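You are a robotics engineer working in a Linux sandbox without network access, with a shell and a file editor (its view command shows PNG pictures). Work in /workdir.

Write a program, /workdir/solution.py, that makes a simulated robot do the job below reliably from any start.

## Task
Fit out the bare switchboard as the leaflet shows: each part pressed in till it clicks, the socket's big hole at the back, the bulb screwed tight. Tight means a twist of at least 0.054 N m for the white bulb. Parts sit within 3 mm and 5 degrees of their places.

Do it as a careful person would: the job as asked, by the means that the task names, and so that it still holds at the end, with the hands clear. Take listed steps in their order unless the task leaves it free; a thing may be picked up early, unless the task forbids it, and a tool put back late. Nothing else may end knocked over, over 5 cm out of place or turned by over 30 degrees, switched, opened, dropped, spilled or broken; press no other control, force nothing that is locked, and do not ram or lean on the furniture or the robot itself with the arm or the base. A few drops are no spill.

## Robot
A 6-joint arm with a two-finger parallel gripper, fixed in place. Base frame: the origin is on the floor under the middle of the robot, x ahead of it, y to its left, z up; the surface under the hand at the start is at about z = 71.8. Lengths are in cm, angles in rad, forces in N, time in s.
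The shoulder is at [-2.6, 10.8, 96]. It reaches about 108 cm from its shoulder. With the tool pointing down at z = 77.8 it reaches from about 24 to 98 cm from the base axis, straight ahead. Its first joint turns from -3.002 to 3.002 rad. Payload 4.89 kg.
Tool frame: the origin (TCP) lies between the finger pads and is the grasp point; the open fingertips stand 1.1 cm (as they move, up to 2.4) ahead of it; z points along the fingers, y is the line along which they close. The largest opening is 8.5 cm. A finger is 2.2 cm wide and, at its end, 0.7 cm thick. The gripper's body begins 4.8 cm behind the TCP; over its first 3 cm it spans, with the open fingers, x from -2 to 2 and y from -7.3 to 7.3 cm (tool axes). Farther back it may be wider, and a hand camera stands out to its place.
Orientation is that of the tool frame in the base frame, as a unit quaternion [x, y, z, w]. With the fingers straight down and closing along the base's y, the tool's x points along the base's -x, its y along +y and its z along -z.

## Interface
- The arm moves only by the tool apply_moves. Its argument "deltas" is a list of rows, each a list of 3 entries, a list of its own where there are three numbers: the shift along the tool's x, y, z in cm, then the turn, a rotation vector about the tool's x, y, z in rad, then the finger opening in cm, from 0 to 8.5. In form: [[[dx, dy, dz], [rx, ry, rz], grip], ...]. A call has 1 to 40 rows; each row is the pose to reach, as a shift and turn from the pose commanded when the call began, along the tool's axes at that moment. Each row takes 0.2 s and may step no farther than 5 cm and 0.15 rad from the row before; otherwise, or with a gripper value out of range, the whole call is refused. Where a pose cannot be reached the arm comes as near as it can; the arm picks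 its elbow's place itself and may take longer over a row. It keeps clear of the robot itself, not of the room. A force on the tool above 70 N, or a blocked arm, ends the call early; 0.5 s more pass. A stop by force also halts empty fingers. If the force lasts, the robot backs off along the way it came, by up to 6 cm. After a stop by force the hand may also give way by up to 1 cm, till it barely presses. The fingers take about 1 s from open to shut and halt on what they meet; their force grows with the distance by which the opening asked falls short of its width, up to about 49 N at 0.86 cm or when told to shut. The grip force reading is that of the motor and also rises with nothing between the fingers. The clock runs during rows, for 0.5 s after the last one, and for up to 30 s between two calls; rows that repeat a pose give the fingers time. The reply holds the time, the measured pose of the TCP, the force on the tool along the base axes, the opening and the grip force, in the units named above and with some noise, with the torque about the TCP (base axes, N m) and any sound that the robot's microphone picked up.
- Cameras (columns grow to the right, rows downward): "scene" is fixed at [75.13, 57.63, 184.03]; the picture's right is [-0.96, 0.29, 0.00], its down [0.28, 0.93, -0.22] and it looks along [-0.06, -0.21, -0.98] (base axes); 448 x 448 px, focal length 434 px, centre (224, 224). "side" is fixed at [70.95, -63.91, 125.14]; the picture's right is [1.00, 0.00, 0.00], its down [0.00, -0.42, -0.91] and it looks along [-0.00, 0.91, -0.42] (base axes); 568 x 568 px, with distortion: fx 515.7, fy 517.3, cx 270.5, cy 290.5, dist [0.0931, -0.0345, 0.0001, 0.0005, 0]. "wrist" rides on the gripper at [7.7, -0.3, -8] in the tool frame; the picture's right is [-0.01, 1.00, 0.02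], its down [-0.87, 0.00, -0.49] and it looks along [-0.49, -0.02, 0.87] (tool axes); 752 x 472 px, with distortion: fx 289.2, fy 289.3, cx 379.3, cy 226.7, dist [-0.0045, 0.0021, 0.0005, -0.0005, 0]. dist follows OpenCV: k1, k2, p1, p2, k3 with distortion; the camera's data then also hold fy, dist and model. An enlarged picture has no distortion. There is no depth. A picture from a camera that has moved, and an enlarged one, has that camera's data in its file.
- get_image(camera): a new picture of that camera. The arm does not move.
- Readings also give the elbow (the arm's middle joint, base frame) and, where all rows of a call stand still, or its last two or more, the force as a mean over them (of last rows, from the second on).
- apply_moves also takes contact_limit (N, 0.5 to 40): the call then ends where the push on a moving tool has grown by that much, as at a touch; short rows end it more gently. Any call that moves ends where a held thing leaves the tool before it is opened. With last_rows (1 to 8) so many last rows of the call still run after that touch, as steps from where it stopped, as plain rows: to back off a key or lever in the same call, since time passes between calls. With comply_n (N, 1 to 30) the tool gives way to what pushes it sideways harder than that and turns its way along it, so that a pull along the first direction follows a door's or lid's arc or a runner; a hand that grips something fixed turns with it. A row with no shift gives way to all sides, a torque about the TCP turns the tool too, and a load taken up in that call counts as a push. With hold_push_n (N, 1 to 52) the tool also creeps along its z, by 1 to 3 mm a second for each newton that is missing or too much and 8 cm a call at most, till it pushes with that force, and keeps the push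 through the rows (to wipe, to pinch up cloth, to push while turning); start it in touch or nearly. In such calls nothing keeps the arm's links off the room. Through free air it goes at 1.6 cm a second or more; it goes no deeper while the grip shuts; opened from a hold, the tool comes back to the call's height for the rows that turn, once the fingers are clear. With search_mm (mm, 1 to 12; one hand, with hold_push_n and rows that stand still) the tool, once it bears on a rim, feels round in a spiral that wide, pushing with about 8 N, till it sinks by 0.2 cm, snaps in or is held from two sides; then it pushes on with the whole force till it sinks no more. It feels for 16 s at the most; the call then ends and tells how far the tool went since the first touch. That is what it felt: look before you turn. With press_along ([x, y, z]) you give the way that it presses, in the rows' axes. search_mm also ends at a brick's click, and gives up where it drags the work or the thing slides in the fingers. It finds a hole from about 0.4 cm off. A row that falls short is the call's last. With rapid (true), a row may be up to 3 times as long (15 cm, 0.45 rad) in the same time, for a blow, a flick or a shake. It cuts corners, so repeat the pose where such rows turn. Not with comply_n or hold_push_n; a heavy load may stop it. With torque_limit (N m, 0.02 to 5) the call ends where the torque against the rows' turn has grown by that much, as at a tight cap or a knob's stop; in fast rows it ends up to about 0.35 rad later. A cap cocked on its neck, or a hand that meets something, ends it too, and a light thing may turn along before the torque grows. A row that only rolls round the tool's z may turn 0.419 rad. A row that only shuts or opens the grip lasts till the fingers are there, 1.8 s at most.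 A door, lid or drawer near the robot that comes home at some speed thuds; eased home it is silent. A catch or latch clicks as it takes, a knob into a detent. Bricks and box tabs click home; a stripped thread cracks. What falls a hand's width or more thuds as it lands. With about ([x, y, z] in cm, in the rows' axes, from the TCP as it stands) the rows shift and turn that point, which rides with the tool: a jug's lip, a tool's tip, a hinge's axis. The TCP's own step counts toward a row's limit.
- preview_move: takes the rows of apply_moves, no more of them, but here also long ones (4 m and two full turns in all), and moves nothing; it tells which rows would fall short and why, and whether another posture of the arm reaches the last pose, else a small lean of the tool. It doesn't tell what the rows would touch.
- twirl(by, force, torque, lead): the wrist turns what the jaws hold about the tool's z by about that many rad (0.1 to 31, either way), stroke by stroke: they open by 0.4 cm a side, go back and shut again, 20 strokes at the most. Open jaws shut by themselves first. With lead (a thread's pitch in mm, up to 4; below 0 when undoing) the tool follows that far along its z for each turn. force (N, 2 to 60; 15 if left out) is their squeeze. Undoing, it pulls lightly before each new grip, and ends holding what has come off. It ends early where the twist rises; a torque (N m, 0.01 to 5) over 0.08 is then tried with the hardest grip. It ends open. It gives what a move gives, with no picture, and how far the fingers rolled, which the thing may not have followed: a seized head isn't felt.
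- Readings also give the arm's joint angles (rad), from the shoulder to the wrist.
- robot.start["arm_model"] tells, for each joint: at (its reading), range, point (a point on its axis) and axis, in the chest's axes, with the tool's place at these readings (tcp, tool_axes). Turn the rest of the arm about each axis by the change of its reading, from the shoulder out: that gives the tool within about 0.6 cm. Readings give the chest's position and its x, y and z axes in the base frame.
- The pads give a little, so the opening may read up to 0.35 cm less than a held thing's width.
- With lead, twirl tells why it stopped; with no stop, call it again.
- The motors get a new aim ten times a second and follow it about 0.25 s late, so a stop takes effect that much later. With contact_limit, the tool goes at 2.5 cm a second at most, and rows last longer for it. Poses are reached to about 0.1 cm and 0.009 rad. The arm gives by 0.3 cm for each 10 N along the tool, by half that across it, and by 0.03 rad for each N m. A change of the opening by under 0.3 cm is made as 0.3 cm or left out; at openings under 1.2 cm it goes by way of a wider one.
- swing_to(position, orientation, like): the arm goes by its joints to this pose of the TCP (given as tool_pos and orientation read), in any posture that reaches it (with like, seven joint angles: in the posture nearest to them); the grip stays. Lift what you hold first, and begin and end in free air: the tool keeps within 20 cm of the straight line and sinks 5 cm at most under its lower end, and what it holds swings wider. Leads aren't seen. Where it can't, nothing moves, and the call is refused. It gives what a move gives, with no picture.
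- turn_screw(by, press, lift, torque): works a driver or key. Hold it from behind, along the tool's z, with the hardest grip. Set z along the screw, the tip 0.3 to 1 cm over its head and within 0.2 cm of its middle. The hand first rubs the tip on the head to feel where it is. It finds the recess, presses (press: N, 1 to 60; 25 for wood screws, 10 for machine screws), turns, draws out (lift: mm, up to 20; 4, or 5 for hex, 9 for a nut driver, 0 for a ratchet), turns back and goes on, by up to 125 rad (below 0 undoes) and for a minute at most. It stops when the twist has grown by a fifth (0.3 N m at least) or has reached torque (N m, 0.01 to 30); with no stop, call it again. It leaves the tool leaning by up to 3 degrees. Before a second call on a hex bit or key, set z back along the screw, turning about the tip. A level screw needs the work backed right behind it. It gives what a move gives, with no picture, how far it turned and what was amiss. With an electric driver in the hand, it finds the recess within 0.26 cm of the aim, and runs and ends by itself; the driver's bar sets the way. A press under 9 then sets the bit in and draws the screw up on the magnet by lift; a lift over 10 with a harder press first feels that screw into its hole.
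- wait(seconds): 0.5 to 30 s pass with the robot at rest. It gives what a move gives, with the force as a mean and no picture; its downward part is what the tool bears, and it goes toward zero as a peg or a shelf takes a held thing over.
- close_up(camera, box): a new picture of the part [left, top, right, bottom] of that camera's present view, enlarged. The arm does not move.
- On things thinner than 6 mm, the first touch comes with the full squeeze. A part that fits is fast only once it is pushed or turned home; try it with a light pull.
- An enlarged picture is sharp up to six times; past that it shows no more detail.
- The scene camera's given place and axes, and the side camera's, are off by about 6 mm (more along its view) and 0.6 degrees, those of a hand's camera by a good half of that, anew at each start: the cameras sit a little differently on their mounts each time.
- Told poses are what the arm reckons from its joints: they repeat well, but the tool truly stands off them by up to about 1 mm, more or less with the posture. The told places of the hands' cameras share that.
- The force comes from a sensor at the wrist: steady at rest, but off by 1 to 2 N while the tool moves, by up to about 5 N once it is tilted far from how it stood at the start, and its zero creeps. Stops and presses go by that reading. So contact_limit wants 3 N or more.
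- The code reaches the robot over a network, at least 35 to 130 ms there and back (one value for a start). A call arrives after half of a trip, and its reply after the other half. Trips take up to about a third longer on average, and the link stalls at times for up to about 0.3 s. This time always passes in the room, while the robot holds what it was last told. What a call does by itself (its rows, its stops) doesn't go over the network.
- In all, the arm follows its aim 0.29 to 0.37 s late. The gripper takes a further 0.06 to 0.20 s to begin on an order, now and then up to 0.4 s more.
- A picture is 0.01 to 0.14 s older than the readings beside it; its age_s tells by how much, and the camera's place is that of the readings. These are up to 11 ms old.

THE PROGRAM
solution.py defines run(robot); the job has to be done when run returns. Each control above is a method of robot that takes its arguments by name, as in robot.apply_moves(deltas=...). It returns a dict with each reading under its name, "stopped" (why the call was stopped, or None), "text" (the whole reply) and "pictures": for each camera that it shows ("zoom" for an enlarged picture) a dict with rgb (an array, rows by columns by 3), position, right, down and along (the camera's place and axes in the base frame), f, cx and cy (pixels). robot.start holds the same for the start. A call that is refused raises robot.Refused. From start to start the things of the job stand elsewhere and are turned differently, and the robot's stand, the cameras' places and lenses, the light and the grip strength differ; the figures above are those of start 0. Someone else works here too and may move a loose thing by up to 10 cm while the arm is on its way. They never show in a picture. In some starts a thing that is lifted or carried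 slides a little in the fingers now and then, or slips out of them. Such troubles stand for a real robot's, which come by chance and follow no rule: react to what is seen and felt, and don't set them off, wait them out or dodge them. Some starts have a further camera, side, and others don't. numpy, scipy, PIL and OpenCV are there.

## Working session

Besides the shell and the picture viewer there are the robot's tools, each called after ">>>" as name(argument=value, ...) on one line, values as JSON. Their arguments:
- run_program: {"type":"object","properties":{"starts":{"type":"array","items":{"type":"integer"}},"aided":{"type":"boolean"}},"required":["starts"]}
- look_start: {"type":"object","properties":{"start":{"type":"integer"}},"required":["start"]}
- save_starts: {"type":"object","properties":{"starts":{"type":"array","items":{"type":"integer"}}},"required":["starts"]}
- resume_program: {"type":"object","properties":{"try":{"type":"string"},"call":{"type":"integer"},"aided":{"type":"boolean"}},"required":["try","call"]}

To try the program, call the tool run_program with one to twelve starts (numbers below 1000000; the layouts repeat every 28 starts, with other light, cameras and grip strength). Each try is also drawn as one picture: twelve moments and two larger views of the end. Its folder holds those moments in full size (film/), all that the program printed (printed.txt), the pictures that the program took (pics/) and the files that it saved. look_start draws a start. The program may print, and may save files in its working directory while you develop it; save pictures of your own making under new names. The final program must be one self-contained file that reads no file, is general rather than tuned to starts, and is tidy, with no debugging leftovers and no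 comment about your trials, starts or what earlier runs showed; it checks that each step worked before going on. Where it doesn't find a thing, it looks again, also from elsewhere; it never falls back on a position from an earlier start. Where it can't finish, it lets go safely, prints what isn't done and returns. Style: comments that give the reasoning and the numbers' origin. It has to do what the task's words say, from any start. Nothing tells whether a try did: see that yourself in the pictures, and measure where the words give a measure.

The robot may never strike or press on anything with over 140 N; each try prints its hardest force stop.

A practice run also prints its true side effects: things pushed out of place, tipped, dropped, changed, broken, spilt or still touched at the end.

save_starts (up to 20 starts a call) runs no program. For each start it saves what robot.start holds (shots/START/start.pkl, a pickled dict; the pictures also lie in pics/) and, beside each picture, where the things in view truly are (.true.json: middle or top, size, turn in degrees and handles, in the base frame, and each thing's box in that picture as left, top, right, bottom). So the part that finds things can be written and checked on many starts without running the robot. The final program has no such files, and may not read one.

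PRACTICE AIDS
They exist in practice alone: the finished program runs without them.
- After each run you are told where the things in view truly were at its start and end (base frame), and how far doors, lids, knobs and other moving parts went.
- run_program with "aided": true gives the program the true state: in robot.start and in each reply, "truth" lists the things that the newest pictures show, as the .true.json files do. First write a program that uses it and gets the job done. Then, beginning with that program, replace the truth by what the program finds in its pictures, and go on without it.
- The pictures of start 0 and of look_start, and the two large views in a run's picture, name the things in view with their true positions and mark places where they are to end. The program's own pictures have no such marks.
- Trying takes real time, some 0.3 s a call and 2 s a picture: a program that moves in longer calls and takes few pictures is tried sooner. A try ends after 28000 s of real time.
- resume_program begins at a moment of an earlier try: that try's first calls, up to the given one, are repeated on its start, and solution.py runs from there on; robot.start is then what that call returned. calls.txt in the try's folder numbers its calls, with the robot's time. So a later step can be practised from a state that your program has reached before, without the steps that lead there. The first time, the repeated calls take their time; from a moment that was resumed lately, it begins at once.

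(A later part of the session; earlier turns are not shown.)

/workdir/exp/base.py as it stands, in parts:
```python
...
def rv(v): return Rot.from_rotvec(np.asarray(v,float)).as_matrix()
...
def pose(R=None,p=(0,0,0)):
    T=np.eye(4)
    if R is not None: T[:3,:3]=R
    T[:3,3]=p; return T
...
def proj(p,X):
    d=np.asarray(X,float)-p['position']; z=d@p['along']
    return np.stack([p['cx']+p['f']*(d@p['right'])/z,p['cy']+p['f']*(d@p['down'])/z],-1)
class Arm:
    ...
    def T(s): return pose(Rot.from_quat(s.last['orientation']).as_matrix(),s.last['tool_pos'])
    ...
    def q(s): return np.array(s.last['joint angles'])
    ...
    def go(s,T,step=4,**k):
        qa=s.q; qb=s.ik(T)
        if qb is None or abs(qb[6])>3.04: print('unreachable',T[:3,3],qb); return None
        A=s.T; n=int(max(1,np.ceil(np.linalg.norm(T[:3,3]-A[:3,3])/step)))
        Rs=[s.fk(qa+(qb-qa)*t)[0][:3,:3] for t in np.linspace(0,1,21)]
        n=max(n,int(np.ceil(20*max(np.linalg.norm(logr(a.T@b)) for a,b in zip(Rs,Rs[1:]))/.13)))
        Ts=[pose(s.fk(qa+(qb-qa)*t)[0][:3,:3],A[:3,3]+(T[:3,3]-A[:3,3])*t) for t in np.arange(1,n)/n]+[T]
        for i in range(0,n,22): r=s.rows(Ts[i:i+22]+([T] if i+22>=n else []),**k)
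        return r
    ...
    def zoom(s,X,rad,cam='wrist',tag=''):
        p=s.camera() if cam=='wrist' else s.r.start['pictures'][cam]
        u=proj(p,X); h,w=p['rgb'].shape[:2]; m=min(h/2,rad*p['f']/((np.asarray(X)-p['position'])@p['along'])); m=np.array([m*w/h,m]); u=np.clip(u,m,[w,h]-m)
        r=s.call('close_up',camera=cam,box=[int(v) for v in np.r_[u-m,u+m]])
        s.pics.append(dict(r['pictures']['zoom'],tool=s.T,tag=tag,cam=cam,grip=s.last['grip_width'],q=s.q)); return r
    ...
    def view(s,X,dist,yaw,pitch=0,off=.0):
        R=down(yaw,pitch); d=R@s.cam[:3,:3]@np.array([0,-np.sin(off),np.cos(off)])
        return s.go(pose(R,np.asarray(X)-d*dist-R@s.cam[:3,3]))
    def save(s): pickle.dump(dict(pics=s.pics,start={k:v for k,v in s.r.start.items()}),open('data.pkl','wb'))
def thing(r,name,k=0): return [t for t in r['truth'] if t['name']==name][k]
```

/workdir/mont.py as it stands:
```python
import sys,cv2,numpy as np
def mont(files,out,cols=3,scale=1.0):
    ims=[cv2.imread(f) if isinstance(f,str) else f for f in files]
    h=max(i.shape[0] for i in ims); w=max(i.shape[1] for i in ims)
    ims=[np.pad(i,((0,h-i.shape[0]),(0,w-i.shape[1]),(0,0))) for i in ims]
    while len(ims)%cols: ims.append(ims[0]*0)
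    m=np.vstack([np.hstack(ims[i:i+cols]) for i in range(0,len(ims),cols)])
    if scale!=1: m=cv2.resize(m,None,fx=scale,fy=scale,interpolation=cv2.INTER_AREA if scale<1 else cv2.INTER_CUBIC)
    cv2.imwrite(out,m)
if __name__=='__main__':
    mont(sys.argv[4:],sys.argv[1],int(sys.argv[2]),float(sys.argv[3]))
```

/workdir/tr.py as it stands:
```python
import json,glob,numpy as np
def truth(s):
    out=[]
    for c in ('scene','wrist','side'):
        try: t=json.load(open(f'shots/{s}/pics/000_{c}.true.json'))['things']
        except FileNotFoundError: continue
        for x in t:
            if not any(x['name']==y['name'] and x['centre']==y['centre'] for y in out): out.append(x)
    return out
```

>>> run_program(starts=[21], aided=true)

```text
start 21: the program ran to its end; ended at 206 s after 122 calls; force stops 0; side effects: none; picture: runs/005_start21/film.png
truly, at the start (base frame, cm): bare switchboard middle [89.9, 35.4, 73.8], turned -54.0 degrees; bulb holder middle [63.5, 62.7, 74.7], turned 103.0 degrees; three-pin module middle [55.5, 56.0, 74.1], turned -68.0 degrees; china fuse base middle [65.3, 54.6, 73.9], turned -157.0 degrees; pilot lamp middle [58.3, 50.6, 74.0], turned 83.0 degrees; white switch middle [52.0, 65.2, 74.0], turned -109.0 degrees; white switch middle [67.2, 44.7, 74.0], turned 63.0 degrees; fan regulator middle [64.2, 74.5, 74.3], turned -109.0 degrees; red switch middle [72.0, 51.9, 74.0], turned -14.0 degrees; china fuse carrier middle [73.4, 60.8, 74.2], turned 127.0 degrees; regulator knob middle [48.4, 62.1, 73.5], turned -21.0 degrees; blue adaptor middle [56.2, 71.5, 74.4], turned -158.0 degrees; white bulb middle [78.2, 54.4, 76.3], turned -140.0 degrees
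truly, at the end (base frame, cm): bare switchboard middle [89.9, 35.4, 73.8], turned -54.0 degrees; bulb holder middle [63.5, 62.7, 74.7], turned 103.0 degrees; three-pin module middle [55.5, 56.0, 74.1], turned -68.0 degrees; china fuse base middle [65.3, 54.6, 73.9], turned -157.0 degrees; pilot lamp middle [58.3, 50.6, 74.0], turned 83.0 degrees; white switch middle [52.0, 65.2, 74.0], turned -109.0 degrees; white switch middle [67.2, 44.7, 74.0], turned 63.0 degrees; fan regulator middle [64.2, 74.5, 74.3], turned -109.0 degrees; red switch middle [72.0, 51.9, 74.0], turned -14.0 degrees; china fuse carrier middle [73.4, 60.8, 74.2], turned 127.0 degrees; regulator knob middle [48.4, 62.1, 73.5], turned -21.0 degrees; blue adaptor middle [56.2, 71.5, 74.4], turned -158.0 degrees; white bulb middle [78.2, 54.4, 76.3], turned -140.0 degrees
>> apply_moves {} 0.9s time: 1.1 | tool_pos: [62.91, 7.78, 104.98] | contact_force: [-0.5, 0.0, -0.1] | ft_torque: [0.0, -0.07, -0.01] | grip_width: 8.53 | grasp_force: 0.1
['stopped', 'text', 'time', 'tool_pos', 'orientation', 'contact_force', 'ft_torque', 'grip_width', 'grasp_force', 'joint angles', 'elbow', "joints allow a turn about the tool's z of", 'chest position', 'chest axes', 'truth', 'pictures'] []
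taken
unreachable [88.42444358 34.14988716 99.0728284 ] None
unreachable [94.09760293 39.7249629  95.33149584] None
unreachable [89.20213941 36.12466241 96.219844  ] None
unreachable [ 89.72762472  35.11662512 102.08058325] None
unreachable [90.53447737 35.96567012 90.5138752 ] None
1.59 times; it has an f, cx and cy of its own
unreachable [65.07354889 63.78740094 86.12545741] None
unreachable [65.77354889 75.58740094 85.72545741] None
unreachable [60.58887778 77.82745649 84.79225446] None
unreachable [67.99920187 71.38901373 84.79225446] None
unreachable [73.57354889 52.98740094 85.42545741] None
unreachable [74.97354889 61.88740094 85.62545741] None
unreachable [77.19920187 57.68901373 84.69225446] None
unreachable [57.77354889 72.58740094 85.82545741] None
unreachable [79.77354889 55.48740094 87.72545741] None
unreachable [81.99920187 51.28901373 86.79225446] None
>> apply_moves {} 0.9s time: 177.6 | tool_pos: [50.01, 25.09, 90.05] | contact_force: [-0.5, 0.1, 0.1] | mean force: [-0.64, -0.08, 0.17] | ft_torque: [-0.02, -0.05, 0.0] | grip_width: 8.53 | grasp_force: 0.0
>> apply_moves {} 1.3s time: 179.4 | tool_pos: [50.01, 25.09, 90.06] | contact_force: [-0.8, -0.1, 0.1] | mean force: [-0.64, -0.09, 0.14] | ft_torque: [0.0, -0.09, 0.0] | grip_width: 5.04 | grasp_force: 0.1
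>> apply_moves {} 1.1s time: 181.1 | tool_pos: [50.01, 25.09, 90.05] | contact_force: [-0.6, 0.0, 0.1] | mean force: [-0.65, -0.1, 0.13] | ft_torque: [0.0, -0.06, 0.01] | grip_width: 2.52 | grasp_force: 0.1
>> apply_moves {} 1.2s time: 182.8 | tool_pos: [50.01, 25.09, 90.05] | contact_force: [-0.5, 0.0, 0.0] | mean force: [-0.62, -0.11, 0.13] | ft_torque: [-0.02, -0.07, 0.0] | grip_width: 0.0 | grasp_force: 36.4
[-0.00973666 -0.00227978  0.        ] [ 0.00749084  0.0048933  -0.00059409]
[-0.01719355 -0.01429621  0.        ] [-0.00596252 -0.00068873 -0.00059409]
[-0.00517711 -0.0217531  -0.01      ] [-0.00032456  0.00280978  0.0018138 ]
[-0.00517711 -0.0217531  -0.01      ] [-0.00032456  0.00280978  0.0018138 ]
```

```bash
cd /workdir && python3 - <<'E'
import pickle,numpy as np,cv2
from mont import mont
D=pickle.load(open('runs/005_start21/data.pkl','rb')); P=D['pics']
print([(i,p['tag'][-8:]) for i,p in enumerate(P)])
ims=[]
for i,p in enumerate(P):
    if p['tag'] in('board','grip','arm','hand'): continue
    im=p['rgb'][:,140:612,::-1].copy(); cv2.putText(im,str(i),(5,35),0,1.2,(0,255,255),2); ims.append(im)
mont(ims,'v/a.png',8,.5)
mont([p['rgb'][...,::-1] for p in P if p['tag'] in ('arm','hand')],'v/b.png',5,.6)
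mont([p['rgb'][...,::-1] for p in P if p['tag'] in ('grip','board')],'v/c.png',3,.6)
E
```

```text
[(0, ''), (1, 'board'), (2, 'board'), (3, 'b holder'), (4, 'b holder'), (5, 'b holder'), (6, 'n module'), (7, 'n module'), (8, 'n module'), (9, 'n module'), (10, 'use base'), (11, 'use base'), (12, 'use base'), (13, 'use base'), (14, 'lot lamp'), (15, 'lot lamp'), (16, 'lot lamp'), (17, 'lot lamp'), (18, 'e switch'), (19, 'e switch'), (20, 'e switch'), (21, 'e switch'), (22, 'e switch'), (23, 'e switch'), (24, 'e switch'), (25, 'e switch'), (26, 'egulator'), (27, 'd switch'), (28, 'd switch'), (29, 'd switch'), (30, ' carrier'), (31, ' carrier'), (32, 'tor knob'), (33, 'tor knob'), (34, 'tor knob'), (35, 'tor knob'), (36, ' adaptor'), (37, ' adaptor'), (38, ' adaptor'), (39, 'ite bulb'), (40, 'ite bulb'), (41, 'grip'), (42, 'grip'), (43, 'grip'), (44, 'grip'), (45, 'arm'), (46, 'hand'), (47, 'hand'), (48, 'hand'), (49, 'hand'), (50, 'arm'), (51, 'hand'), (52, 'hand'), (53, 'hand'), (54, 'hand')]
```

View /workdir/v/a.png

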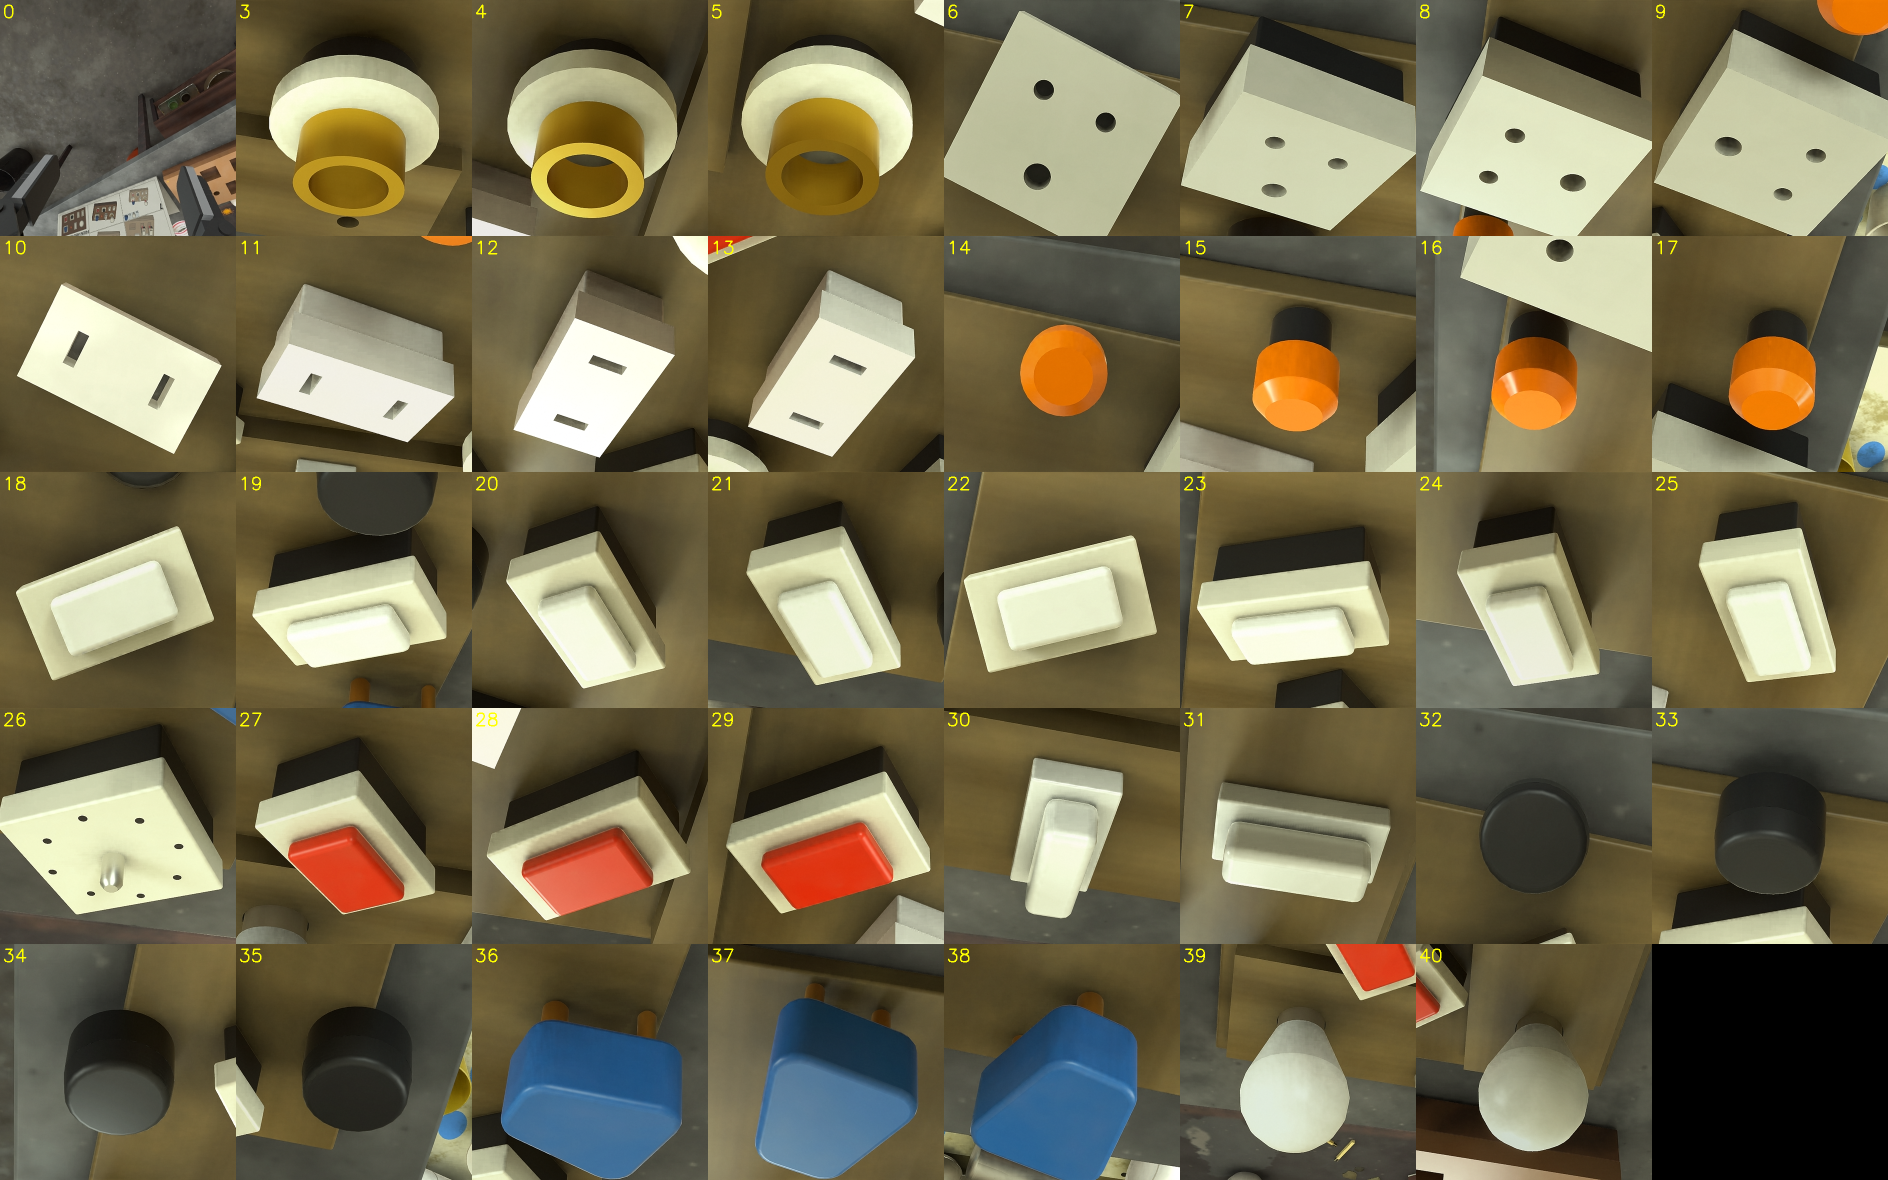

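View /workdir/v/b.png

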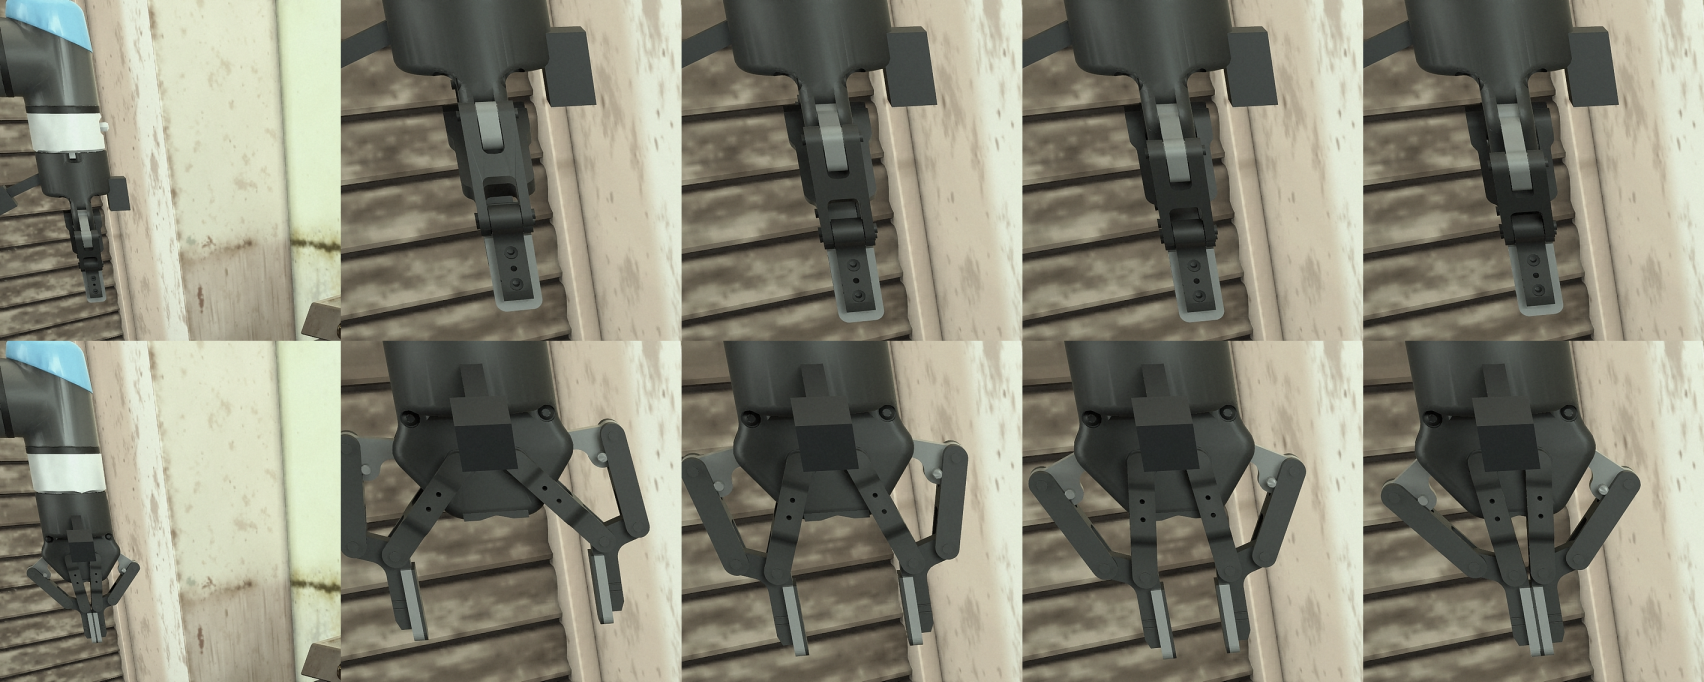

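View /workdir/v/c.png

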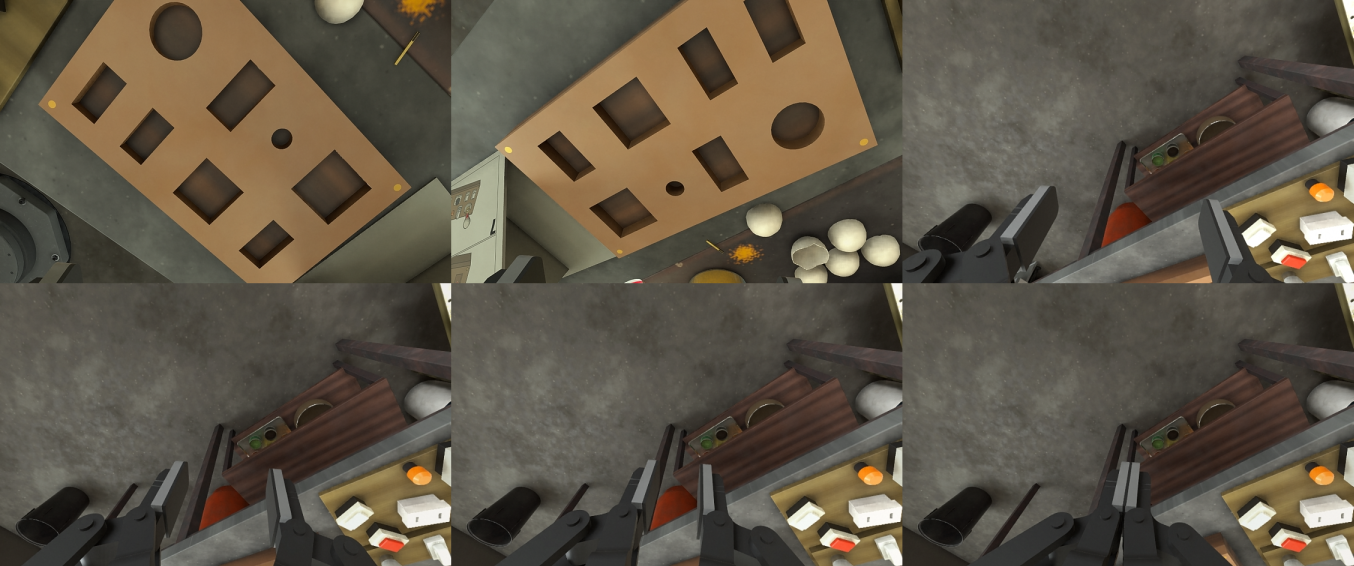

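```bash
cd /workdir && python3 - <<'E'
import pickle,numpy as np,cv2,json
from tr import *
exec(open('exp/base.py').read())
print([np.round(pickle.load(open(f'shots/{s}/start.pkl','rb'))['pictures']['wrist']['dist'][:2],3).tolist() for s in range(0,40,3)])
print({str(pickle.load(open(f'shots/{s}/start.pkl','rb'))['pictures'][c].get('model'))+c for s in range(40) for c in ('wrist','scene')})
p={k:np.array(v) for k,v in json.load(open('runs/003_start0/pics/010_zoom.json')).items()}; im=cv2.imread('runs/003_start0/pics/010_zoom.png')
s=24.3/26; B=pose(rv([0,0,np.radians(-31)]),[69.4,37.1,75.55])
k=40; xs,ys=np.meshgrid(np.arange(-15*k,15*k)/k,-np.arange(-10*k,10*k)/k)
X=np.stack([xs*s,ys*s,0*xs],-1)@B[:3,:3].T+B[:3,3]; uv=(proj(p,X)-.5).astype('f4')
o=cv2.remap(im,uv[...,0],uv[...,1],cv2.INTER_CUBIC)
L=cv2.GaussianBlur(o,(0,0),2).astype(int)
dots=(L[...,2]-L[...,0]>70).astype('u1'); n,l,st,c=cv2.connectedComponentsWithStats(dots); c=c[1:][st[1:,4]>200]; c=(c-[15*k,10*k])/k*[1,-1]; print(c.round(2))
c=c[(abs(c[:,0])<14)&(abs(c[:,1])<9)]; c0=c.mean(0)
m=((L[...,2]<108)).astype('u1'); n,l,st,c=cv2.connectedComponentsWithStats(m)
for x,y,w,h,a in st[1:]:
    if a>500 and w<300: print(np.round([(x+w/2)/k-15-c0[0],10-(y+h/2)/k-c0[1],w/k,h/k],2))
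E
```

```text
[[-0.004, 0.002], [-0.053, 0.018], [-0.037, 0.001], [-0.053, 0.025], [0.019, -0.024], [-0.035, 0.012], [-0.038, 0.031], [-0.008, 0.008], [0.013, 0.016], [-0.009, -0.013], [-0.009, -0.0], [-0.058, 0.022], [-0.052, 0.014], [0.009, 0.01]]
{'Nonescene', 'radialwrist'}
[[-13.38   7.81]
 [ 11.01   7.56]
 [-13.54  -6.61]
 [ 10.85  -6.83]]
[-1.94  3.4   2.75  4.92]
[8.55 3.32 4.78 4.8 ]
[-8.45  3.48  3.88  3.88]
[2.65 3.37 1.72 1.7 ]
[-10.04  -3.92   2.35   4.32]
[-5.22 -3.96  2.38  4.35]
[ 1.48 -4.02  4.32  4.32]
[ 8.48 -4.07  2.78  4.32]
```

```bash
cd /workdir && cat > src/00_head.py <<'E'
"""Fit out the switchboard as its leaflet shows.

Lengths are in cm, angles in rad, forces in N. A pose is a 4 x 4 matrix in the base frame.
"""
import itertools

import cv2
import numpy as np
from scipy.optimize import least_squares
from scipy.spatial import ConvexHull
from scipy.spatial.transform import Rotation

# ------------------------------------------------------------------ geometry

X, Y, Z = np.eye(3)
DOWN = np.diag([-1.0, 1.0, -1.0])  # fingers down, closing along y, camera toward the robot
norm = np.linalg.norm


def unit(v):
    return v / np.maximum(norm(v, axis=-1, keepdims=True), 1e-9)


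def turn(vector):
    return cv2.Rodrigues(np.asarray(vector, float))[0]


def turn_vector(matrix):
    return Rotation.from_matrix(matrix[:3, :3]).as_rotvec()


def turn_onto(a, b):
    """The least turn that takes the unit vector a to b."""
    axis = np.cross(a, b)
    angle = np.arctan2(norm(axis), np.dot(a, b))
    if norm(axis) < 1e-6:
        axis = np.cross(a, Y if abs(a[1]) < 0.9 else X)
    return turn(unit(axis) * angle)


def pose(rotation=np.eye(3), place=(0, 0, 0)):
    result = np.eye(4)
    result[:3, :3], result[:3, 3] = rotation, place
    return result


def inverse(T):
    return pose(T[:3, :3].T, -T[:3, :3].T @ T[:3, 3])


def apply(T, points):
    return np.asarray(points, float) @ T[:3, :3].T + T[:3, 3]


def shifted(T, by):
    return pose(T[:3, :3], T[:3, 3] + by)


def turned(T, vector, about):
    R = turn(vector)
    return pose(R, about - R @ about) @ T


def heading(v):
    return np.arctan2(v[1], v[0])


def tilt(T):
    return np.arccos(np.clip(T[2, 2], -1, 1))


def wrap(angle):
    return (angle + np.pi) % (2 * np.pi) - np.pi


def grid(*axes):
    return np.array(list(itertools.product(*axes)), float)


E
cat > src/10_shape.py <<'E'
# ------------------------------------------------------------------ shapes


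def circle(radius, z, x=0.0, y=0.0, n=24):
    a = np.arange(n) * 2 * np.pi / n
    return np.column_stack([x + radius * np.cos(a), y + radius * np.sin(a), np.full(n, z)])


def oblong(width, length, z, x=0.0, y=0.0):
    return np.array([[x + i * width / 2, y + j * length / 2, z] for i, j in ((-1, -1), (1, -1), (1, 1), (-1, 1))])


def box(width, length, z0, z1, x=0.0, y=0.0):
    return np.vstack([oblong(width, length, z, x, y) for z in (z0, z1)])


def rod(radius, z0, z1, x=0.0, y=0.0, n=24):
    return np.vstack([circle(radius, z, x, y, n) for z in (z0, z1)])


def rounded(core, radius):
    """The corners of a solid that is the core grown by a radius."""
    ways = unit(np.array([w for w in grid(*[(-1, 0, 1)] * 3) if w.any()]))
    return (core[:, None] + radius * ways).reshape(-1, 3)


def along_edge(a, b, spacing):
    n = max(1, round(norm(b - a) / spacing))
    return [(a + (b - a) * (i + 0.5) / n, unit(b - a), norm(b - a) / n) for i in range(n)]


class Shape:
    """A thing made of convex solids (colour, corners) and of flat marks on them (colour, outline)."""

    def __init__(self, solids, marks=(), scale=1.0, spacing=0.3):
        self.colours = [colour for colour, _ in solids]
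        self.solids = [corners * scale for _, corners in solids]
        self.marks = [(colour, outline * scale) for colour, outline in marks]
        self.corners = np.vstack(self.solids)
        self.middle = (self.corners.min(0) + self.corners.max(0)) / 2
        self.radius = norm(self.corners - self.middle, axis=1).max()
        planes, edges, patches = [], [], []
        for index, (colour, corners) in enumerate(zip(self.colours, self.solids)):
            hull = ConvexHull(corners)
            normals = hull.equations[:, :3]
            planes.append(np.unique(hull.equations.round(6), axis=0))
            for face, (vertices, neighbours) in enumerate(zip(hull.simplices, hull.neighbors)):
                for k, other in enumerate(neighbours):
                    bend = normals[face] @ normals[other]
                    if other > face and bend < 0.9999:
                        # A bend of under 53 degrees is a facet of something round: it shows only as outline.
                        edges += [(*piece, normals[face], normals[other], bend < 0.6, False, index, colour)
                                  for piece in along_edge(*corners[np.delete(vertices, k)], spacing)]
            patches += [(point, normal, index, colour) for point, normal in self._scatter(hull, 2 * spacing)]
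        for colour, outline in self.marks:
            normal = unit(np.cross(outline[1] - outline[0], outline[2] - outline[1]))
            for a, b in zip(outline, np.roll(outline, -1, 0)):
                edges += [(*piece, normal, np.cross(unit(b - a), normal), True, True, -1, colour)
                          for piece in along_edge(a, b, spacing)]
        self.planes = np.vstack(planes)
        self.first_plane = np.cumsum([0] + [len(p) for p in planes[:-1]])
        (self.point, self.tangent, self.length, self.face_a, self.face_b, self.sharp, self.is_mark, self.owner,
         self.edge_colour) = map(np.array, zip(*edges))
        self.patch, self.patch_normal, self.patch_owner, self.patch_colour = map(np.array, zip(*patches))

    @staticmethod
    def _scatter(hull, spacing):
        """Points spread evenly over a hull's faces (by an additive sequence), with their normals."""
        a, b, c = hull.points[hull.simplices].transpose(1, 0, 2)
        area = np.cumsum(norm(np.cross(b - a, c - a), axis=1)) / 2
        i = np.arange(max(4, int(area[-1] / spacing ** 2))) + 0.5
        face = np.searchsorted(area, i / len(i) * area[-1])
        u, v = np.sqrt(i * 0.7548777 % 1)[:, None], (i * 0.5698403 % 1)[:, None]
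        return zip((1 - u) * a[face] + u * (1 - v) * b[face] + u * v * c[face], hull.equations[face, :3])

    def distance(self, points):
        """How far points (in the shape's frame) lie outside it, at least; below 0 inside."""
        heights = points @ self.planes[:, :3].T + self.planes[:, 3]
        return np.maximum.reduceat(heights, self.first_plane, axis=1).min(1)

    def hides(self, points, eye, owner=None):
        """Whether a solid, other than a point's own, lies between that point and the eye."""
        height = points @ self.planes[:, :3].T + self.planes[:, 3] + 0.004
        rise = (eye - points) @ self.planes[:, :3].T
        cut = -height / np.where(abs(rise) < 1e-9, 1e-9, rise)
        enter = np.maximum.reduceat(np.where(rise < -1e-9, cut, 0), self.first_plane, axis=1)
        leave = np.minimum.reduceat(np.where(rise < -1e-9, 1, cut), self.first_plane, axis=1)
        crossed = np.minimum(leave, 1) > np.maximum(enter, 0)
        if owner is not None:
            crossed &= owner[:, None] != np.arange(len(self.solids))
        return crossed.any(1)

    def edges_seen(self, eye):
        """The edge pieces that show from the eye, and for each whether it bounds its solid or mark."""
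        sight = eye - self.point
        a, b = (sight * self.face_a).sum(1) > 0, (sight * self.face_b).sum(1) > 0
        index = np.flatnonzero(np.where(self.is_mark, a, (a != b) | (a & self.sharp)))
        index = index[~self.hides(self.point[index], eye, self.owner[index])]
        return index, ((a != b) | self.is_mark)[index]

    def patches_seen(self, eye):
        index = np.flatnonzero((unit(eye - self.patch) * self.patch_normal).sum(1) > 0.3)
        return index[~self.hides(self.patch[index], eye, self.patch_owner[index])]


E
cat > exp/fitlib.py <<'E'
import pickle,glob,sys
for f in ('src/00_head.py','src/10_shape.py'): exec(open(f).read())
class V:
    def __init__(s,p):
        s.told=pose(Rotation.from_matrix(np.column_stack([p['right'],p['down'],p['along']])).as_matrix(),p['position']); s.T=s.told
        s.f=p['f']; s.c=np.array([p['cx'],p['cy']])-.5; s.rgb=p['rgb']; s.im=cv2.GaussianBlur(np.sqrt(p['rgb'].astype('f4')+8),(0,0),1.0); s.p=p
    def project(s,P,T=None):
        d=apply(inverse(s.T if T is None else T),P); return s.c+s.f*d[...,:2]/d[...,2:]
def measure(sh,T,v,reach):
    idx,sil=sh.edges_seen(apply(inverse(T),v.T[:3,3])); P=apply(T,sh.point[idx]); u=v.project(P); t=unit(v.project(P+.01*sh.tangent[idx]@T[:3,:3].T)-u); n=t[:,::-1]*[1,-1]
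    k=v.f/norm(P.mean(0)-v.T[:3,3]); R=max(3,reach*k); o=np.linspace(-R,R,41); q=(u[:,None]+n[:,None]*o[:,None]).astype('f4')
    pr=cv2.remap(v.im,q[...,0],q[...,1],cv2.INTER_CUBIC); g=norm(pr[:,2:]-pr[:,:-2],axis=2)/(2*(o[1]-o[0])); o=o[1:-1]
    pk=(g[:,1:-1]>g[:,:-2])&(g[:,1:-1]>=g[:,2:]); sc=pk*np.sqrt(g[:,1:-1])*np.exp(-(o[1:-1]/R)**2); j=sc.argmax(1)+1; i=np.arange(len(j))
    a,b,c=g[i,j-1],g[i,j],g[i,j+1]; off=o[j]+(o[1]-o[0])*np.clip(.5*(a-c)/np.minimum(a-2*b+c,-1e-9),-.5,.5)
    h,w=v.rgb.shape[:2]; ok=(b>.07)&(u>R).all(1)&(u<[w-R,h-R]).all(1)&(sc.max(1)>0)
    return idx[ok],(u+n*off[:,None])[ok],n[ok]/k,(np.minimum(1,b/.4)*sh.length[idx]/.3)[ok]
def draw(sh,T,v,im=None,col=(0,255,0)):
    im=v.rgb[...,::-1].copy() if im is None else im
    idx,_=sh.edges_seen(apply(inverse(T),v.T[:3,3])); d=sh.tangent[idx]*sh.length[idx,None]*.25
    for a,b in zip(v.project(apply(T,sh.point[idx]-d)),v.project(apply(T,sh.point[idx]+d))): cv2.line(im,tuple((a*16).astype(int)),tuple((b*16).astype(int)),col,1,cv2.LINE_AA,4)
    return im
def vec(x): return pose(turn(x[:3]),x[3:6])
def jac(build,par,free,scale,spacing):
    """shape and d(edge point)/d(par)"""
    so,ma=build(par); sh=Shape(so,ma,scale,spacing); C=np.vstack([c for _,c in list(so)+list(ma)])*scale
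    own=np.concatenate([[i]*len(c) for i,(_,c) in enumerate(so)]+[[-1]*len(c) for _,c in ma]); W=np.zeros((len(sh.point),len(C)))
    for i,(p,t,o) in enumerate(zip(sh.point,sh.tangent,sh.owner)):
        d=C-p; al=d@t; on=(norm(d-al[:,None]*t,axis=1)<1e-6)&(own==o); a=np.where(on&(al<=0),al,-1e9).argmax(); b=np.where(on&(al>0),al,1e9).argmin()
        W[i,a]=al[b]/(al[b]-al[a]); W[i,b]=1-W[i,a]
    J=[]
    for k in free:
        so,ma=build({**par,k:par[k]+1e-4}); J.append(W@(np.vstack([c for _,c in list(so)+list(ma)])*scale-C)/1e-4)
    return sh,np.array(J).reshape(len(free),len(W),3)
def bundle(build,par,free,insts,reaches=(.5,.3,.2,.12,.08,.06),spacing=.3,cal=False):
    """insts: dicts T, scale, views, (mount), upright; each view gets a small free shift"""
    par=dict(par)
    for reach in reaches:
        S=[jac(build,par,free,I['scale'],spacing) for I in insts]
        for I in insts:
            for v in I['views']:
                if not hasattr(v,'sh'): v.sh=np.zeros(3)
                v.T=shifted(v.told@I['mount'],v.sh)
        M=[[measure(sh,I['T'],v,reach) for v in I['views']] for (sh,_),I in zip(S,insts)]
        nf=len(free); n=nf+sum(13+3*len(I['views']) for I in insts)
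        def res(x,commit=False):
            r=[];pr=[x[:nf]*.05]; k=nf
            for (sh,J),I,m in zip(S,insts,M):
                y=x[k:k+13]; k+=13; T=I['T']@vec(y[:6]); mount=I['mount']@vec(y[6:12]*cal); P=apply(T,(sh.point+np.tensordot(x[:nf],J,1))*(1+y[12]*cal))
                pr+=[y*.02,T[:2,2]*(30 if I.get('upright') else 0)]
                if 'z' in I: pr.append([(T[2,3]-I['z'])*.3])
                for v,(idx,u,nn,w) in zip(I['views'],m):
                    s_=v.sh+x[k:k+3]; k+=3; C=shifted(v.told@mount,s_); e=((v.project(P[idx],C)-u)*nn).sum(1); c=reach/5
                    r.append(np.sign(e)*c*np.sqrt(w*np.log1p((e/c)**2))); pr.append(s_*.5)
                    if commit: v.sh=s_; v.T=C; v.err=np.median(abs(e))
                if commit: I['T']=T; I['mount']=mount; I['scale']*=1+y[12]*cal
            return np.concatenate(r+pr)
        x=least_squares(res,np.zeros(n),max_nfev=12,x_scale=.1).x; res(x,True)
        for i,k in enumerate(free): par[k]+=x[i]
    return par
E
cat > exp/e2.py <<'E'
def run(robot):
    a=Arm(robot); st=robot.start
    b=thing(st,'bare switchboard'); c=np.array(b['centre']); c[2]=b['foot_top_z'][1]; y0=np.pi/4
    for yaw,pitch,d in ((0,0,33),(0,.35,30),(-1.5,0,33),(-2.6,0.1,33),(1.0,0.1,36),(2.6,0.1,36),(0,0,27),(-.8,-.2,32)):
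        if a.view(c,d,y0+yaw,pitch,.15) is None: continue
        r=a.zoom(c,12,tag='board')
    for t in st['truth']:
        if max(t['size'])>10: continue
        for yaw,pitch in ((0,.3),(0,-.6),(-1.6,-.4),(1.6,-.4),(2.7,-.3)):
            if a.view(t['centre'],24,y0+yaw,pitch,.0) is None: continue
            a.zoom(t['centre'],max(3.6,max(t['size'])*.75),tag=t['name']+str(t['centre']))
    a.save()
E
cat exp/base.py exp/e2.py | sed "s/print('unreachable',T\[:3,3\],qb); //" > solution.py
```

```text
(no output)
```

>>> run_program(starts=[11,23], aided=true)

```text
start 11: the program ran to its end; ended at 228 s after 113 calls; force stops 0; side effects: none; picture: runs/006_start11/film.png
truly, at the start (base frame, cm): bare switchboard middle [77.8, 38.1, 73.6], turned -48.0 degrees; bulb holder middle [50.9, 72.0, 74.5], turned -158.0 degrees; three-pin module middle [55.6, 80.4, 73.7], turned -118.0 degrees; china fuse base middle [61.5, 52.2, 73.8], turned 123.0 degrees; pilot lamp middle [52.9, 53.6, 73.5], turned 126.0 degrees; white switch middle [44.0, 68.8, 73.9], turned 125.0 degrees; white switch middle [55.9, 47.2, 73.9], turned -16.0 degrees; fan regulator middle [51.3, 63.7, 74.1], turned -156.0 degrees; red switch middle [58.6, 57.8, 73.9], turned 144.0 degrees; china fuse carrier middle [59.2, 41.8, 72.9], turned -7.0 degrees; regulator knob middle [48.3, 56.9, 73.4], turned -177.0 degrees; blue adaptor middle [60.1, 68.4, 74.2], turned -61.0 degrees; white bulb middle [69.5, 68.3, 73.5], turned -95.0 degrees
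truly, at the end (base frame, cm): bare switchboard middle [77.8, 38.1, 73.6], turned -48.0 degrees; bulb holder middle [50.9, 72.0, 74.5], turned -158.0 degrees; three-pin module middle [55.6, 80.4, 73.7], turned -118.0 degrees; china fuse base middle [61.5, 52.2, 73.8], turned 123.0 degrees; pilot lamp middle [52.9, 53.6, 73.5], turned 126.0 degrees; white switch middle [44.0, 68.8, 73.9], turned 125.0 degrees; white switch middle [55.9, 47.2, 73.9], turned -16.0 degrees; fan regulator middle [51.3, 63.7, 74.1], turned -156.0 degrees; red switch middle [58.6, 57.8, 73.9], turned 144.0 degrees; china fuse carrier middle [59.2, 41.8, 72.9], turned -7.0 degrees; regulator knob middle [48.3, 56.9, 73.4], turned -177.0 degrees; blue adaptor middle [60.1, 68.4, 74.2], turned -61.0 degrees; white bulb middle [69.5, 68.3, 73.5], turned -95.0 degrees; fittings board middle [55.9, 61.6, 72.6], turned -61.0 degrees; spent match middle [78.0, 64.6, 71.8], turned 140.0 degrees; spent match middle [77.8, 68.3, 71.8], turned -1.0 degrees
truly, parts that move: matchbox tray slides from 0 (shut) to 37 (open) mm: 0 at the start, 0 to 0 on the way, 0 at the end

start 23: the program ran to its end; ended at 203 s after 107 calls; force stops 0; side effects: none; picture: runs/006_start23/film.png
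truly, at the start (base frame, cm): bare switchboard middle [77.5, 55.4, 73.3], turned -48.0 degrees; bulb holder middle [35.7, 74.5, 74.2], turned 170.0 degrees; three-pin module middle [39.9, 82.0, 73.6], turned -60.0 degrees; china fuse base middle [47.6, 66.3, 73.4], turned 70.0 degrees; pilot lamp middle [44.0, 59.7, 73.6], turned 33.0 degrees; white switch middle [31.6, 68.3, 73.6], turned 35.0 degrees; white switch middle [48.0, 58.0, 73.6], turned 0.0 degrees; fan regulator middle [40.9, 70.2, 73.8], turned -41.0 degrees; red switch middle [55.0, 63.7, 73.6], turned 144.0 degrees; china fuse carrier middle [54.3, 73.8, 73.7], turned 146.0 degrees; regulator knob middle [30.2, 76.8, 72.3], turned 19.0 degrees; blue adaptor middle [53.6, 84.0, 72.8], turned 14.0 degrees; white bulb middle [63.6, 74.2, 73.7], turned 99.0 degrees
truly, at the end (base frame, cm): bare switchboard middle [77.5, 55.4, 73.3], turned -48.0 degrees; bulb holder middle [35.7, 74.5, 74.2], turned 170.0 degrees; three-pin module middle [39.9, 82.0, 73.6], turned -60.0 degrees; china fuse base middle [47.6, 66.3, 73.4], turned 70.0 degrees; pilot lamp middle [44.0, 59.7, 73.6], turned 33.0 degrees; white switch middle [31.6, 68.3, 73.6], turned 35.0 degrees; white switch middle [48.0, 58.0, 73.6], turned 0.0 degrees; fan regulator middle [40.9, 70.2, 73.8], turned -41.0 degrees; red switch middle [55.0, 63.7, 73.6], turned 144.0 degrees; china fuse carrier middle [54.3, 73.8, 73.7], turned 146.0 degrees; regulator knob middle [30.2, 76.8, 72.3], turned 19.0 degrees; blue adaptor middle [53.6, 84.0, 72.8], turned 14.0 degrees; white bulb middle [63.6, 74.2, 73.7], turned 99.0 degrees; fittings board middle [46.9, 70.2, 72.2], turned -34.0 degrees; spent match middle [73.0, 81.1, 71.4], turned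 8.0 degrees; dry peel flake middle [68.7, 84.9, 71.4], turned 19.0 degrees
truly, parts that move: matchbox tray slides from 0 (shut) to 35 (open) mm: 0 at the start, 0 to 0 on the way, 0 at the end
```

```bash
cd /workdir && cat > exp/fitboard.py <<'E'
exec(open('exp/fitlib.py').read())
sys.path.insert(0,'.')
from mont import mont
def build(p):
    m=[('hole',circle(p['r0'],0,p['x0'],p['yb'])),('hole',circle(p['r2'],0,p['x2'],p['yb']))]
    for i in (1,3,4,5,6,7): m.append(('hole',oblong(p[f'w{i}'],p[f'l{i}'],0,p[f'x{i}'],p['yb'] if i<4 else p['yf'])))
    for i,j in ((1,1),(1,-1),(-1,1),(-1,-1)): m.append(('brass',circle(p['dr'],0,i*p['dx'],j*p['dy'],8)))
    return [('wood',box(26,p['L'],-p['H'],0))],m
par=dict(L=16,H=4,yb=3.4,yf=-4,x0=-8.5,r0=1.95,x2=2.6,r2=.85,x1=-2,w1=2.7,l1=4.9,x3=8.5,w3=4.7,l3=4.7,x4=-10,w4=2.3,l4=4.3,x5=-5.2,w5=2.3,l5=4.3,x6=1.5,w6=4.3,l6=4.3,x7=8.5,w7=2.7,l7=4.3,dr=.3,dx=12.2,dy=7.2)
insts=[];Ds=[]
for f in ('005_start21','006_start11','006_start23'):
    D=pickle.load(open(f'runs/{f}/data.pkl','rb')); b=D['start']['truth'][0]; Ds.append(D)
    insts.append(dict(T=pose(turn(Z*np.radians(b['yaw'])),b['centre'][:2]+[b['foot_top_z'][1]]),scale=b['size'][0]/26,mount=np.eye(4),upright=True,views=[V(p) for p in D['pics'] if p['tag']=='board'],b=b,f=f))
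bundle(build,par,[],insts,(1.2,.8,.5,.3),.6,True)
par=bundle(build,par,list(par),insts,(.2,.12,.1),.6,True)
print({k:round(float(v),3) for k,v in par.items()})
np.set_printoptions(precision=3,suppress=True,linewidth=200)
for I in insts:
    print(I['T'][:3,3],np.degrees(heading(I['T'][:,0])),I['scale']*26,I['b']['centre'],I['b']['foot_top_z'],I['b']['size'],I['b']['yaw'],turn_vector(I['mount']),I['mount'][:3,3]); print(np.array([np.r_[v.sh,v.err] for v in I['views']]).T)
pickle.dump({I['f']:(I['mount'],I['scale'],I['T']) for I in insts},open('exp/cal.pkl','wb'))
ims=[]
for D in Ds[1:]:
  for i,p in enumerate(D['pics']):
    if any(k in p['tag'] for k in (('carrier','white bulb','lamp') if D is Ds[1] else ('adaptor','white bulb','fan'))):
        im=p['rgb'][:,140:612,::-1].copy(); cv2.putText(im,str(i),(5,35),0,1.2,(0,255,255),2); ims.append(im)
mont(ims,'v/a.png',7,.5)
E
time python3 exp/fitboard.py
```

```text
{'L': 16.004, 'H': 3.614, 'yb': 3.394, 'yf': -3.996, 'x0': -8.498, 'r0': 1.925, 'x2': 2.597, 'r2': 0.815, 'x1': -2.0, 'w1': 2.639, 'l1': 4.83, 'x3': 8.49, 'w3': 4.635, 'l3': 4.63, 'x4': -9.998, 'w4': 2.24, 'l4': 4.236, 'x5': -5.195, 'w5': 2.239, 'l5': 4.232, 'x6': 1.5, 'w6': 4.232, 'l6': 4.237, 'x7': 8.497, 'w7': 2.641, 'l7': 4.234, 'dr': 0.317, 'dx': 12.201, 'dy': 7.201}
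[89.934 35.306 76.162] -53.363306088370145 27.332899419151094 [89.9, 35.4, 73.8] [71.6, 75.9] [27.8, 17.1, 4.3] -54.0 [ 0.005  0.    -0.01 ] [-0.037 -0.082  0.258]
[[ 0.    -0.   ]
 [ 0.    -0.   ]
 [-0.     0.   ]
 [ 0.01   0.011]]
[77.815 38.077 75.673] -48.027005408594825 25.39807836076349 [77.8, 38.1, 73.6] [71.7, 75.6] [25.3, 15.6, 3.9] -48.0 [-0.001  0.     0.004] [-0.462 -0.095  0.354]
[[ 0.008 -0.004  0.01  -0.008 -0.012  0.007]
 [ 0.006 -0.007  0.003  0.018 -0.025  0.004]
 [-0.001 -0.009  0.009  0.018 -0.001 -0.016]
 [ 0.013  0.012  0.012  0.012  0.012  0.012]]
[77.455 55.479 75.281] -48.42064112129078 26.631779885777334 [77.5, 55.4, 73.3] [71.3, 75.4] [26.4, 16.3, 4.1] -48.0 [ 0.006 -0.002 -0.003] [ 0.058 -0.152 -0.488]
[[ 0.014 -0.002 -0.008 -0.006  0.002]
 [-0.02   0.002 -0.005 -0.01   0.033]
 [ 0.007  0.019 -0.042 -0.005  0.021]
 [ 0.013  0.01   0.012  0.014  0.012]]
real	0m9.619s
user	0m17.377s
sys	0m0.403s
```

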